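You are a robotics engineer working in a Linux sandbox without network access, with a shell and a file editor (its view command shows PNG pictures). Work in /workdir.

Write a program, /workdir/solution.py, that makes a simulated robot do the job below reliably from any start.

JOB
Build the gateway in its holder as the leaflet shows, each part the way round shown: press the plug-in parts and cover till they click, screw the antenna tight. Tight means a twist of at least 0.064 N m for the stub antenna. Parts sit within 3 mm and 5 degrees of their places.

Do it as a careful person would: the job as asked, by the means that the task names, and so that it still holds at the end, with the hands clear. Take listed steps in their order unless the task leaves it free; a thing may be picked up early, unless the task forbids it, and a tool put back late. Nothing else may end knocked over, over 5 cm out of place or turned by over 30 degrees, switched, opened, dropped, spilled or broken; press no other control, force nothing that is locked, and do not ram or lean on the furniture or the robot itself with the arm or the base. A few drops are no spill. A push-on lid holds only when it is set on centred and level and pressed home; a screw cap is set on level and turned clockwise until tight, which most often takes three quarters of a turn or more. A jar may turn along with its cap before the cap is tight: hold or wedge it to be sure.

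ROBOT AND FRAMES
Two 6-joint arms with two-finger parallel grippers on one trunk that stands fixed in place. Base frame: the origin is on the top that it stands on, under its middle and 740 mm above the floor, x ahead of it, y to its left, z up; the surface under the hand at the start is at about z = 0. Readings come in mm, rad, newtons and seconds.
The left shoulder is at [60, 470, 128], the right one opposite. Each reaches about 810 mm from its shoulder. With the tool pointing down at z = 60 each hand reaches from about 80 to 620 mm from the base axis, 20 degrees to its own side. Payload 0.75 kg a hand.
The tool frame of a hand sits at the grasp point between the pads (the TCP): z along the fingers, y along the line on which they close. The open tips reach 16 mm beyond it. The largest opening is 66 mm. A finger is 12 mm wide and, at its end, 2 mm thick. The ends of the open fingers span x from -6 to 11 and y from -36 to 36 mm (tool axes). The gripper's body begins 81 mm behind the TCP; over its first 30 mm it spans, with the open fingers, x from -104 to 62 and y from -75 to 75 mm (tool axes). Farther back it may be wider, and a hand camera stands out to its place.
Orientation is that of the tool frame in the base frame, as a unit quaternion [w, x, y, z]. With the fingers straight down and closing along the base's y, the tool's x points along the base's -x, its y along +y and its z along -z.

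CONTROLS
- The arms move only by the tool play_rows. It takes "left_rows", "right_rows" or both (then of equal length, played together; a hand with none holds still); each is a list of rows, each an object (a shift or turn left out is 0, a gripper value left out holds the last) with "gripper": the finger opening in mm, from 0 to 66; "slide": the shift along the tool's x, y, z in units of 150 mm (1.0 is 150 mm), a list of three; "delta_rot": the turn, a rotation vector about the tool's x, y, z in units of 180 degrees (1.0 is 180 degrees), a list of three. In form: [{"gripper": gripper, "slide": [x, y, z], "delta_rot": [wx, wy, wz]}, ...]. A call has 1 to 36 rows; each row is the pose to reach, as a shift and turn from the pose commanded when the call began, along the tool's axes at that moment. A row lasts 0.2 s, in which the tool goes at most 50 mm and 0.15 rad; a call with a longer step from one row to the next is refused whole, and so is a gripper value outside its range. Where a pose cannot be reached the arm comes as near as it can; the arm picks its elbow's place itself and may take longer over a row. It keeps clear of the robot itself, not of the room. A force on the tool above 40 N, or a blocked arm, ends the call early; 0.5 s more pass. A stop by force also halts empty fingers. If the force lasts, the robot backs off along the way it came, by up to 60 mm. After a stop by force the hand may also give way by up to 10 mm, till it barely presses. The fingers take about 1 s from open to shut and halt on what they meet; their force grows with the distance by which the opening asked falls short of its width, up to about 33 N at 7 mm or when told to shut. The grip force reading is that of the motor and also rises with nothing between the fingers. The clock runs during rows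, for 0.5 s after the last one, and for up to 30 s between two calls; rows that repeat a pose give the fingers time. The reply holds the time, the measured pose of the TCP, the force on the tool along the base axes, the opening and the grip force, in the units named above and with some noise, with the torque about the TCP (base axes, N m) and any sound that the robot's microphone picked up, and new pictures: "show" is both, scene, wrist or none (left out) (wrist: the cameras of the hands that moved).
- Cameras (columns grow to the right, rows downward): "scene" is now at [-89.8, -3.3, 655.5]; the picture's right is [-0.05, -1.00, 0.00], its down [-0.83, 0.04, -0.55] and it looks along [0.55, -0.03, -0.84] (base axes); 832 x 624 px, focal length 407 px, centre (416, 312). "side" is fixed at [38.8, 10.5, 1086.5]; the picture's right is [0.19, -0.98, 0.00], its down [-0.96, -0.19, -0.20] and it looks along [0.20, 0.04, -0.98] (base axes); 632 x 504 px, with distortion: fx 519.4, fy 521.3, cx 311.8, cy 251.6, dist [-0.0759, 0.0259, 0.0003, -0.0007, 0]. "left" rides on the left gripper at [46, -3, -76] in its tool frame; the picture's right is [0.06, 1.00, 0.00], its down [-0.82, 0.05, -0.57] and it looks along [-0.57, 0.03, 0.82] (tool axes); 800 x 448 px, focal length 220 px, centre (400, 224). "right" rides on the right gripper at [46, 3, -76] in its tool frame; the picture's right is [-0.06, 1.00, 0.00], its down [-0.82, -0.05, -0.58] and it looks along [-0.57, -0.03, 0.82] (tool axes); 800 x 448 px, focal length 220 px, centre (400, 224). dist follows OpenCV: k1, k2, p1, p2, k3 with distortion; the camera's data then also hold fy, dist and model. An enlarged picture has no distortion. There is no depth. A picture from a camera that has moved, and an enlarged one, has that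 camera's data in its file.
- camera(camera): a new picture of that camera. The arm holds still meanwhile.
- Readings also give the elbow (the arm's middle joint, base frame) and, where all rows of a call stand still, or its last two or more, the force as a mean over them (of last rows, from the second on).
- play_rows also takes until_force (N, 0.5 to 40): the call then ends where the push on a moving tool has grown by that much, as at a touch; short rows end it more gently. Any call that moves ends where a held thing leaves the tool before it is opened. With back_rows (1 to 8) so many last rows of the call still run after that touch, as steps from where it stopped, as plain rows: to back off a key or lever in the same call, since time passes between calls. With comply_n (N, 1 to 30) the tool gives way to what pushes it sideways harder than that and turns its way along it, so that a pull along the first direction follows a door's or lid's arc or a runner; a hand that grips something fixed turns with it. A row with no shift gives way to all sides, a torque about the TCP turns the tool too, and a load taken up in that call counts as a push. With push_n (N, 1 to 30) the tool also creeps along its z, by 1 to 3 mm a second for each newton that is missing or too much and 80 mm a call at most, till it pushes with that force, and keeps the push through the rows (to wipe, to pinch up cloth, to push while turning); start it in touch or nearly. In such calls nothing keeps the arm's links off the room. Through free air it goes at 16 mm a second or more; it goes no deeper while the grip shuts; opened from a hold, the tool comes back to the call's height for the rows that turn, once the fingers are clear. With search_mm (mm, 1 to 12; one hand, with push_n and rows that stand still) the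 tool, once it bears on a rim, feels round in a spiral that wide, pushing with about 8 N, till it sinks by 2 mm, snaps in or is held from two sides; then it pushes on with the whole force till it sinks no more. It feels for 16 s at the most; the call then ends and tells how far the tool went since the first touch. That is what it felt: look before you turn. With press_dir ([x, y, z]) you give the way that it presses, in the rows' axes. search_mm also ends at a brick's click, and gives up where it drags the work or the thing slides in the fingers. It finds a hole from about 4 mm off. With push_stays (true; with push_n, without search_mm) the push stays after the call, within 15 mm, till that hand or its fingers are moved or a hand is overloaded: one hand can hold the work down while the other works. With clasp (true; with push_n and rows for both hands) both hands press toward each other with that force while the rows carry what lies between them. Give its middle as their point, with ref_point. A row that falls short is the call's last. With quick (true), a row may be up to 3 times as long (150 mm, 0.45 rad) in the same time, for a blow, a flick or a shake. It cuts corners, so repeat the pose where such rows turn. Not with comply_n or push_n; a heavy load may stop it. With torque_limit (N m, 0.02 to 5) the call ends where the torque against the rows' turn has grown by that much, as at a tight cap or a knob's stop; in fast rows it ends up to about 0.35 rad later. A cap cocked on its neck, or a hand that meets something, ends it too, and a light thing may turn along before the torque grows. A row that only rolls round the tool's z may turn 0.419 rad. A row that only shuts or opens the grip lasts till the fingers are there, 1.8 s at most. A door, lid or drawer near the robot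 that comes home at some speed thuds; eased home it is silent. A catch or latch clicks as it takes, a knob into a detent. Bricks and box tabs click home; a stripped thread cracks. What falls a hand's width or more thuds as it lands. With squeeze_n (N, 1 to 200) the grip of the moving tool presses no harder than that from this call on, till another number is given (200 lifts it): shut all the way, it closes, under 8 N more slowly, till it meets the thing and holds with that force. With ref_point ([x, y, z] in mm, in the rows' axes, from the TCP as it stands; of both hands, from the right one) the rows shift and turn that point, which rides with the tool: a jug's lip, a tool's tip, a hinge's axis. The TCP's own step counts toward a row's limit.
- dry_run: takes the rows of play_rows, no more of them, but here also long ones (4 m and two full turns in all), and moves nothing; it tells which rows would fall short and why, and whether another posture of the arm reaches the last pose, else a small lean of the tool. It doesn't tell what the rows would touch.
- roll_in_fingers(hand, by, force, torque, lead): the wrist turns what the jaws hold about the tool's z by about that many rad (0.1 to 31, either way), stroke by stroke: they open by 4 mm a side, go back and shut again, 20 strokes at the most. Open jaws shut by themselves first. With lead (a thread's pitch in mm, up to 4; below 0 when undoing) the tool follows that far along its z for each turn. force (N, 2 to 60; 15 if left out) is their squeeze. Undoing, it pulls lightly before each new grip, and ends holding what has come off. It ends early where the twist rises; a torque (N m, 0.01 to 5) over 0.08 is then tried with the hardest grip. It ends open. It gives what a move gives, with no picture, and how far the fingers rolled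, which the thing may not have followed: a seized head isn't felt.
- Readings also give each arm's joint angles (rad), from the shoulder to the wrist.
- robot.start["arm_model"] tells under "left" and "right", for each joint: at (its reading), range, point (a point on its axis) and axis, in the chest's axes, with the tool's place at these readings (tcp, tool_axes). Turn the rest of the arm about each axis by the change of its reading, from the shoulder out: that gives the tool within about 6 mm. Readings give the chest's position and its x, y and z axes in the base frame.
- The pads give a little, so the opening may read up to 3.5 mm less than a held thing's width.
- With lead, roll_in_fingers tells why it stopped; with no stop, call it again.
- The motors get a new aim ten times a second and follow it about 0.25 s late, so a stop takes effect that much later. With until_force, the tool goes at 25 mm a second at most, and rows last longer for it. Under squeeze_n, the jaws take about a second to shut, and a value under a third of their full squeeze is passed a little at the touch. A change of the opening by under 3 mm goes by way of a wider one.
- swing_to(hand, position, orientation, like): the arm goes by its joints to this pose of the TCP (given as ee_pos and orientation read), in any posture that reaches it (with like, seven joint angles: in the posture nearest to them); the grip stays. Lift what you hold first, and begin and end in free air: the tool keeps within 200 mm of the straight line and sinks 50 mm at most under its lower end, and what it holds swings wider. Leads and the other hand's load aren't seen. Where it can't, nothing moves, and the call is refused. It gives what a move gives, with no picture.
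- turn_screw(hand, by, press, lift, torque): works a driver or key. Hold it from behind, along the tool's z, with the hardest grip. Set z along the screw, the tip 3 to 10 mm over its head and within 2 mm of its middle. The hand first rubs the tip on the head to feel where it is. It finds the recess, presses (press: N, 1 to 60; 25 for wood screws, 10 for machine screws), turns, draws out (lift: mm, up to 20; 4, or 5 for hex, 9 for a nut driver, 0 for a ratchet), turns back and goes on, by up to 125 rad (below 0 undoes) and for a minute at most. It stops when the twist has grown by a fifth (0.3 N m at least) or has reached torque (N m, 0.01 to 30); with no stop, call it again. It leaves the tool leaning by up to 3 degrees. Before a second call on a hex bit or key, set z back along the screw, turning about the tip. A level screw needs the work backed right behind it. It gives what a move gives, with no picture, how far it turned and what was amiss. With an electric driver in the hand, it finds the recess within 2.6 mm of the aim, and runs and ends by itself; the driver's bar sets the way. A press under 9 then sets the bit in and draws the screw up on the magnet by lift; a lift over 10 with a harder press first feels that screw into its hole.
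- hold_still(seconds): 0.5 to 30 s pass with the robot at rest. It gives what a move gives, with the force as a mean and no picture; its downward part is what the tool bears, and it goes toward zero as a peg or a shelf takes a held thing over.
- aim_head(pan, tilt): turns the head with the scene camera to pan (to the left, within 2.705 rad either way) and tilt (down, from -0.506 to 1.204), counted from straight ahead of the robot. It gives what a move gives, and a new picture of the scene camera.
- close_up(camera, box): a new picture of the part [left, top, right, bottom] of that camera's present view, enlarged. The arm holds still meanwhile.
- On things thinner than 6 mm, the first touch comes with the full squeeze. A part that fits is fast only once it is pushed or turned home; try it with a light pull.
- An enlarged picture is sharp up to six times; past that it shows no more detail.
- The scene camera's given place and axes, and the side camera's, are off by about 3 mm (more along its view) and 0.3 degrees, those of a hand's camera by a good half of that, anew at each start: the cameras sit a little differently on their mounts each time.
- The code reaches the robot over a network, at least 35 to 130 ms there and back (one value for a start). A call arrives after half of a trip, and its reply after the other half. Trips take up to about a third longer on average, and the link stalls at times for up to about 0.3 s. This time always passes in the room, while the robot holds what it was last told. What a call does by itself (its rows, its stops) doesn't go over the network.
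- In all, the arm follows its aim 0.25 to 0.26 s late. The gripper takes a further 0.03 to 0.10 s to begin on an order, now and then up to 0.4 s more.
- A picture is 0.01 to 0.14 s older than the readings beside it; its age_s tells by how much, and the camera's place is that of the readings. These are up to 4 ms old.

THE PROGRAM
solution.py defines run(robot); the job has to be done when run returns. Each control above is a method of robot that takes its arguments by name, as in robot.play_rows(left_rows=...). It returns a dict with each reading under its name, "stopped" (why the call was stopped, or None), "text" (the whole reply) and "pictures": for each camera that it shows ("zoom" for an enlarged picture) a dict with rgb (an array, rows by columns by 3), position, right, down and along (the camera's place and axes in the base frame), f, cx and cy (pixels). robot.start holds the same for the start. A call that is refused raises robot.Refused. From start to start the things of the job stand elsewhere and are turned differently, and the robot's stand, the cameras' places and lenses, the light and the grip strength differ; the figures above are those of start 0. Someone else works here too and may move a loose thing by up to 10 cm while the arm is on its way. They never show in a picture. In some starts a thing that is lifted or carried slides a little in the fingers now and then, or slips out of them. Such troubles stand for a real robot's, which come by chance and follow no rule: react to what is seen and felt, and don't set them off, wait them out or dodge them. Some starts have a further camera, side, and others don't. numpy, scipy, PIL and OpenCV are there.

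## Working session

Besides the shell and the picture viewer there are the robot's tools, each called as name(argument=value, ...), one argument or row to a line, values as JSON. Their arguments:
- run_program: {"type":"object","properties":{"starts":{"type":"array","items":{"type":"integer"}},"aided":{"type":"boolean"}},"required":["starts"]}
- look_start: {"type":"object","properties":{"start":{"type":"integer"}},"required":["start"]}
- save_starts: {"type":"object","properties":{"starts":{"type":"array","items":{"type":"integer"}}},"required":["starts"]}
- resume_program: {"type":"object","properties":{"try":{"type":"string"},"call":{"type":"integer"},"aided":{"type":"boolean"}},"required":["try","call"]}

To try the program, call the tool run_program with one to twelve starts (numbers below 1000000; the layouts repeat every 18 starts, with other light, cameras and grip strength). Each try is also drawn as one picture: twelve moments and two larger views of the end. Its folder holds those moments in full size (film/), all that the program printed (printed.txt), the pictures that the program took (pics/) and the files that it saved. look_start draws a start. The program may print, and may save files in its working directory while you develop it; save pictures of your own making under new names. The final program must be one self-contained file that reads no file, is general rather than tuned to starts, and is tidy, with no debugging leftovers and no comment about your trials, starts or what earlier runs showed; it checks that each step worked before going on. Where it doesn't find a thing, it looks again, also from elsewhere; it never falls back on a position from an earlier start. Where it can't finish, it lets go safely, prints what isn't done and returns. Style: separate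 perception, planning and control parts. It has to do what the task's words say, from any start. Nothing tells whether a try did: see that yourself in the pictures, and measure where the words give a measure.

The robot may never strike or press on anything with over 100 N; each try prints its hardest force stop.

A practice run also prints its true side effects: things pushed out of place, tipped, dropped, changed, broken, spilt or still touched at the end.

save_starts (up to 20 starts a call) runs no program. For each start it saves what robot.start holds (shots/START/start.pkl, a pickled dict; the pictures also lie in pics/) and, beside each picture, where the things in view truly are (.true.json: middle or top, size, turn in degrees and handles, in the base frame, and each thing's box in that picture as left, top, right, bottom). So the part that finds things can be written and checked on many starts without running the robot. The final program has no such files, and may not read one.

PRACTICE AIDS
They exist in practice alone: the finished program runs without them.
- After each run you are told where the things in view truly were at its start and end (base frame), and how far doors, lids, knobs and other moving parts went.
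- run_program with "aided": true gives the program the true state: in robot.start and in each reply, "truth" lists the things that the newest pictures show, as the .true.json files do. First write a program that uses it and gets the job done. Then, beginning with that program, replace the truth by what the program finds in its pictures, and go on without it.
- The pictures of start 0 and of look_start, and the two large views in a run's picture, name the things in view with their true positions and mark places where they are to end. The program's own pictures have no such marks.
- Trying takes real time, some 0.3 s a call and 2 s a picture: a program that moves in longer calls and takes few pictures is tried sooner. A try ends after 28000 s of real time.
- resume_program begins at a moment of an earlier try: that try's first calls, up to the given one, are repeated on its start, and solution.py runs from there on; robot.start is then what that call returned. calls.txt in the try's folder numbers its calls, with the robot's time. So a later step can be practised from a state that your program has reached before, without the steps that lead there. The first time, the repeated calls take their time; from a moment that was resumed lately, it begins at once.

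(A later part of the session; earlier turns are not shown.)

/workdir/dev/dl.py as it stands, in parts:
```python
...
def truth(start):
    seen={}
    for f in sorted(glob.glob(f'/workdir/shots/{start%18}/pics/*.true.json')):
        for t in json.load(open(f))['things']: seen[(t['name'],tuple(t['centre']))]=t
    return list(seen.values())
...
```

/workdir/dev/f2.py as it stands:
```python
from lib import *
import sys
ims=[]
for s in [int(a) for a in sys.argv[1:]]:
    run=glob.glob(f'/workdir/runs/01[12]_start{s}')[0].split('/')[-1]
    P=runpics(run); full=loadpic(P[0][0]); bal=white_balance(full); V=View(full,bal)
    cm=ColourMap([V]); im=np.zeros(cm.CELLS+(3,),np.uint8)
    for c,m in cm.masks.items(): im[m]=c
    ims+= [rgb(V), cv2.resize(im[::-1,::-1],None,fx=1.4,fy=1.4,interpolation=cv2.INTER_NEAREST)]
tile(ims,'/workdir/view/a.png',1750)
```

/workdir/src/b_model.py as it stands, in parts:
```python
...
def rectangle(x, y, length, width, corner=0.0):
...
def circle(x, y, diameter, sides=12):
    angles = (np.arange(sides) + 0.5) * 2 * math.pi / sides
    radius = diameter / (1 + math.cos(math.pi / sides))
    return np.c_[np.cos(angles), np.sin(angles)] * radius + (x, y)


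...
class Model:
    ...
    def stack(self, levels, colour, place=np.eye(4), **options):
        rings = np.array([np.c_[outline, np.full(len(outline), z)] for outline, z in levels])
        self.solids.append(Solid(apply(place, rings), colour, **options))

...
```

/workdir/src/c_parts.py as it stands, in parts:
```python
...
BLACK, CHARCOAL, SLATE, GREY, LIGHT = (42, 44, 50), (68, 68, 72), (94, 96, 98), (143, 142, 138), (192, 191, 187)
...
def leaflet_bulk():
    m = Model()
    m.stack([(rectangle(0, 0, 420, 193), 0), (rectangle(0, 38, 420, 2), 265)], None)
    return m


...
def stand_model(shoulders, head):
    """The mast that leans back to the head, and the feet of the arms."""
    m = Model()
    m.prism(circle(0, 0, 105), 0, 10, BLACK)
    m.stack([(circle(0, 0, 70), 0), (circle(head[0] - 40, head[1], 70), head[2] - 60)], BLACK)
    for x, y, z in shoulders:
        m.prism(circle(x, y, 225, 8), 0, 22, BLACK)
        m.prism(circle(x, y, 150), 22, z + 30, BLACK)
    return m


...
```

View /workdir/view/a.png

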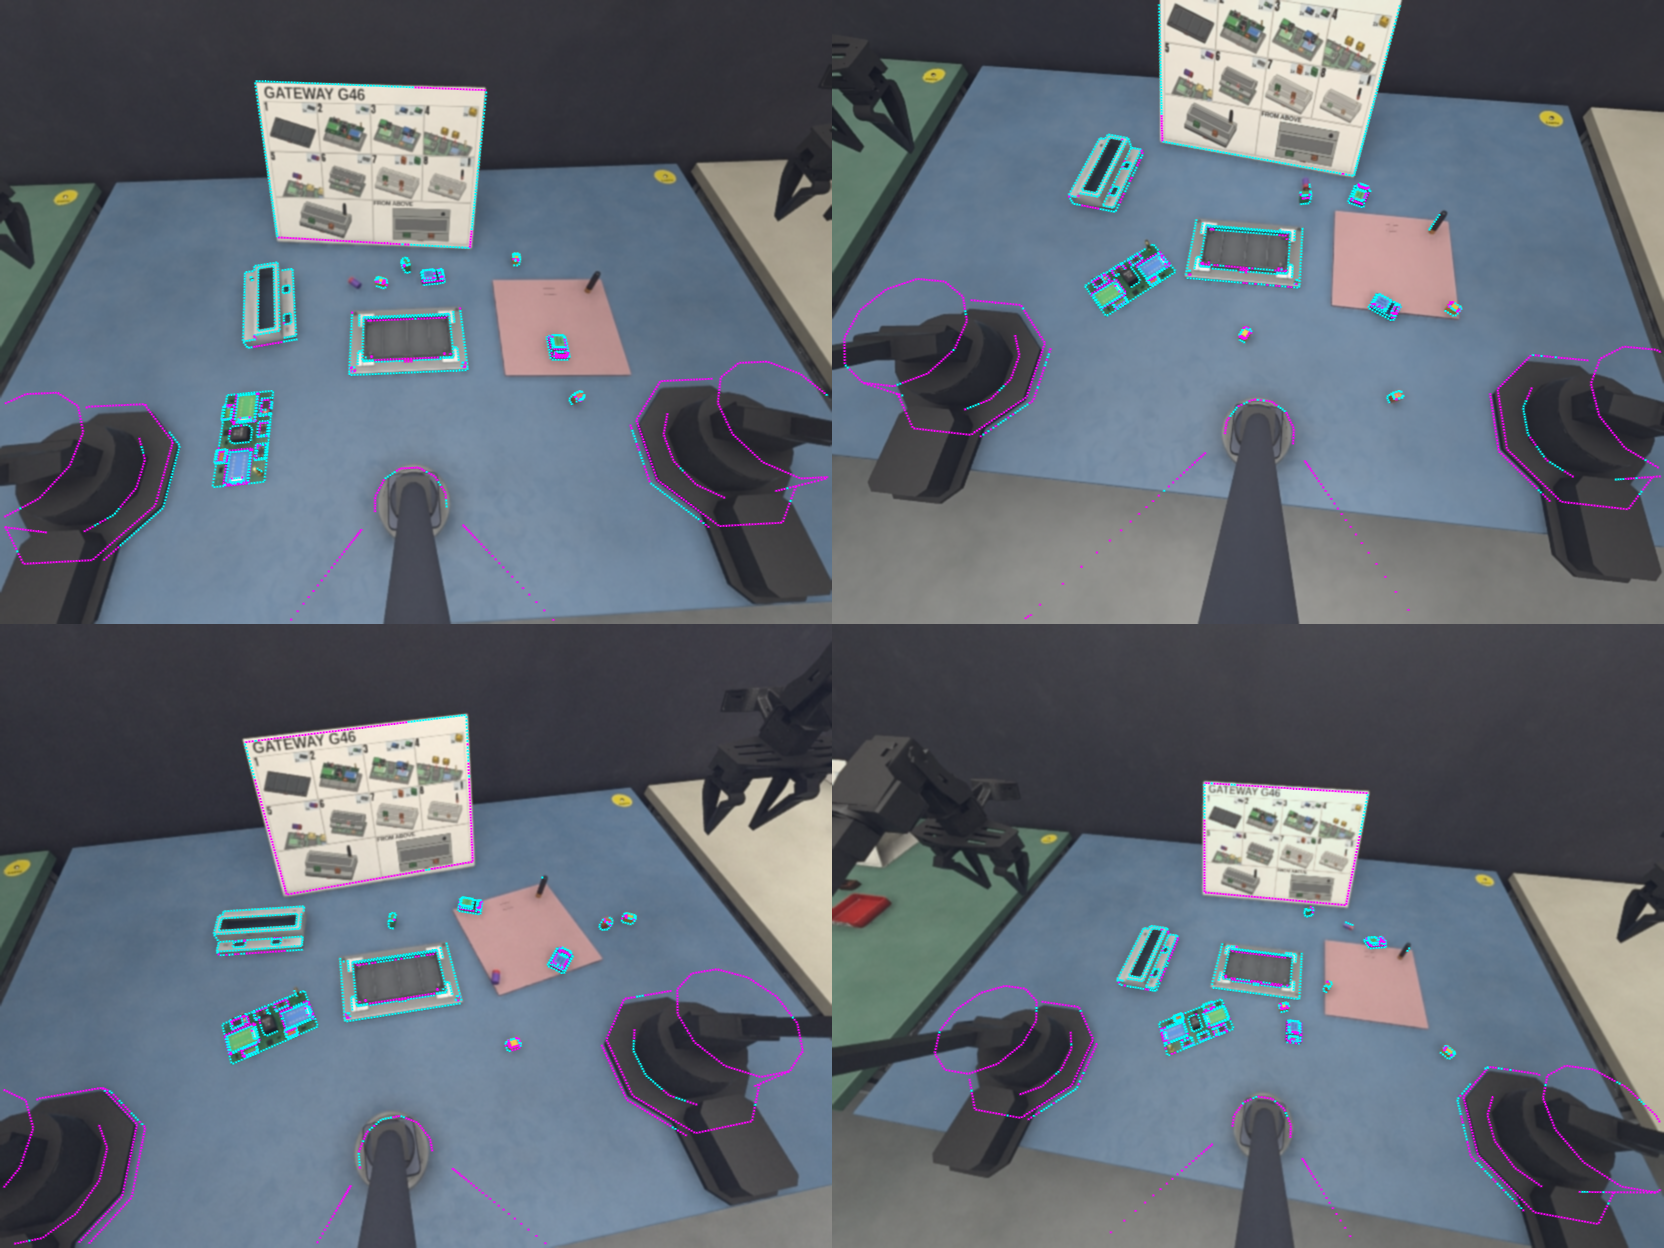

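```bash
cd /workdir && python3 - <<'EOF'
p='src/c_parts.py'; s=open(p).read()
s=s.replace("m.stack([(circle(0, 0, 70), 0), (circle(head[0] - 40, head[1], 70), head[2] - 60)], BLACK)","m.stack([(circle(0, 0, 64), 0), (circle(head[0] - 45, head[1], 44), head[2] - 60)], BLACK)")
s=s.replace("m.stack([(rectangle(0, 0, 420, 193), 0), (rectangle(0, 38, 420, 2), 265)], None)","m.stack([(rectangle(0, -10, 425, 213), 0), (rectangle(0, 28, 425, 22), 265)], None)")
open(p,'w').write(s)
EOF
cd dev; python3 f2.py 4 6; python3 -c "
from lib import *
print([(t['name'],t['centre']) for t in truth(4)])"
```

```text
[('main board', [61.0, 110.0, 16.0]), ('radio module', [346.0, -386.0, 7.0]), ('input module', [63.0, -316.0, 11.0]), ('relay', [69.0, -107.0, 14.0]), ('relay', [360.0, 116.0, 8.0]), ('backup cell', [363.0, 9.0, 7.0]), ('gateway cover', [301.0, 302.0, 19.0]), ('signal terminal', [73.0, 18.0, 13.0]), ('power terminal', [149.0, -322.0, 8.0]), ('stub antenna', [242.0, -260.0, 35.0]), ('gateway housing', [229.0, 50.0, 16.0]), ('gateway leaflet', [550.0, 60.0, 133.0]), ('kitting mat', [162.0, -190.0, 8.0])]
```

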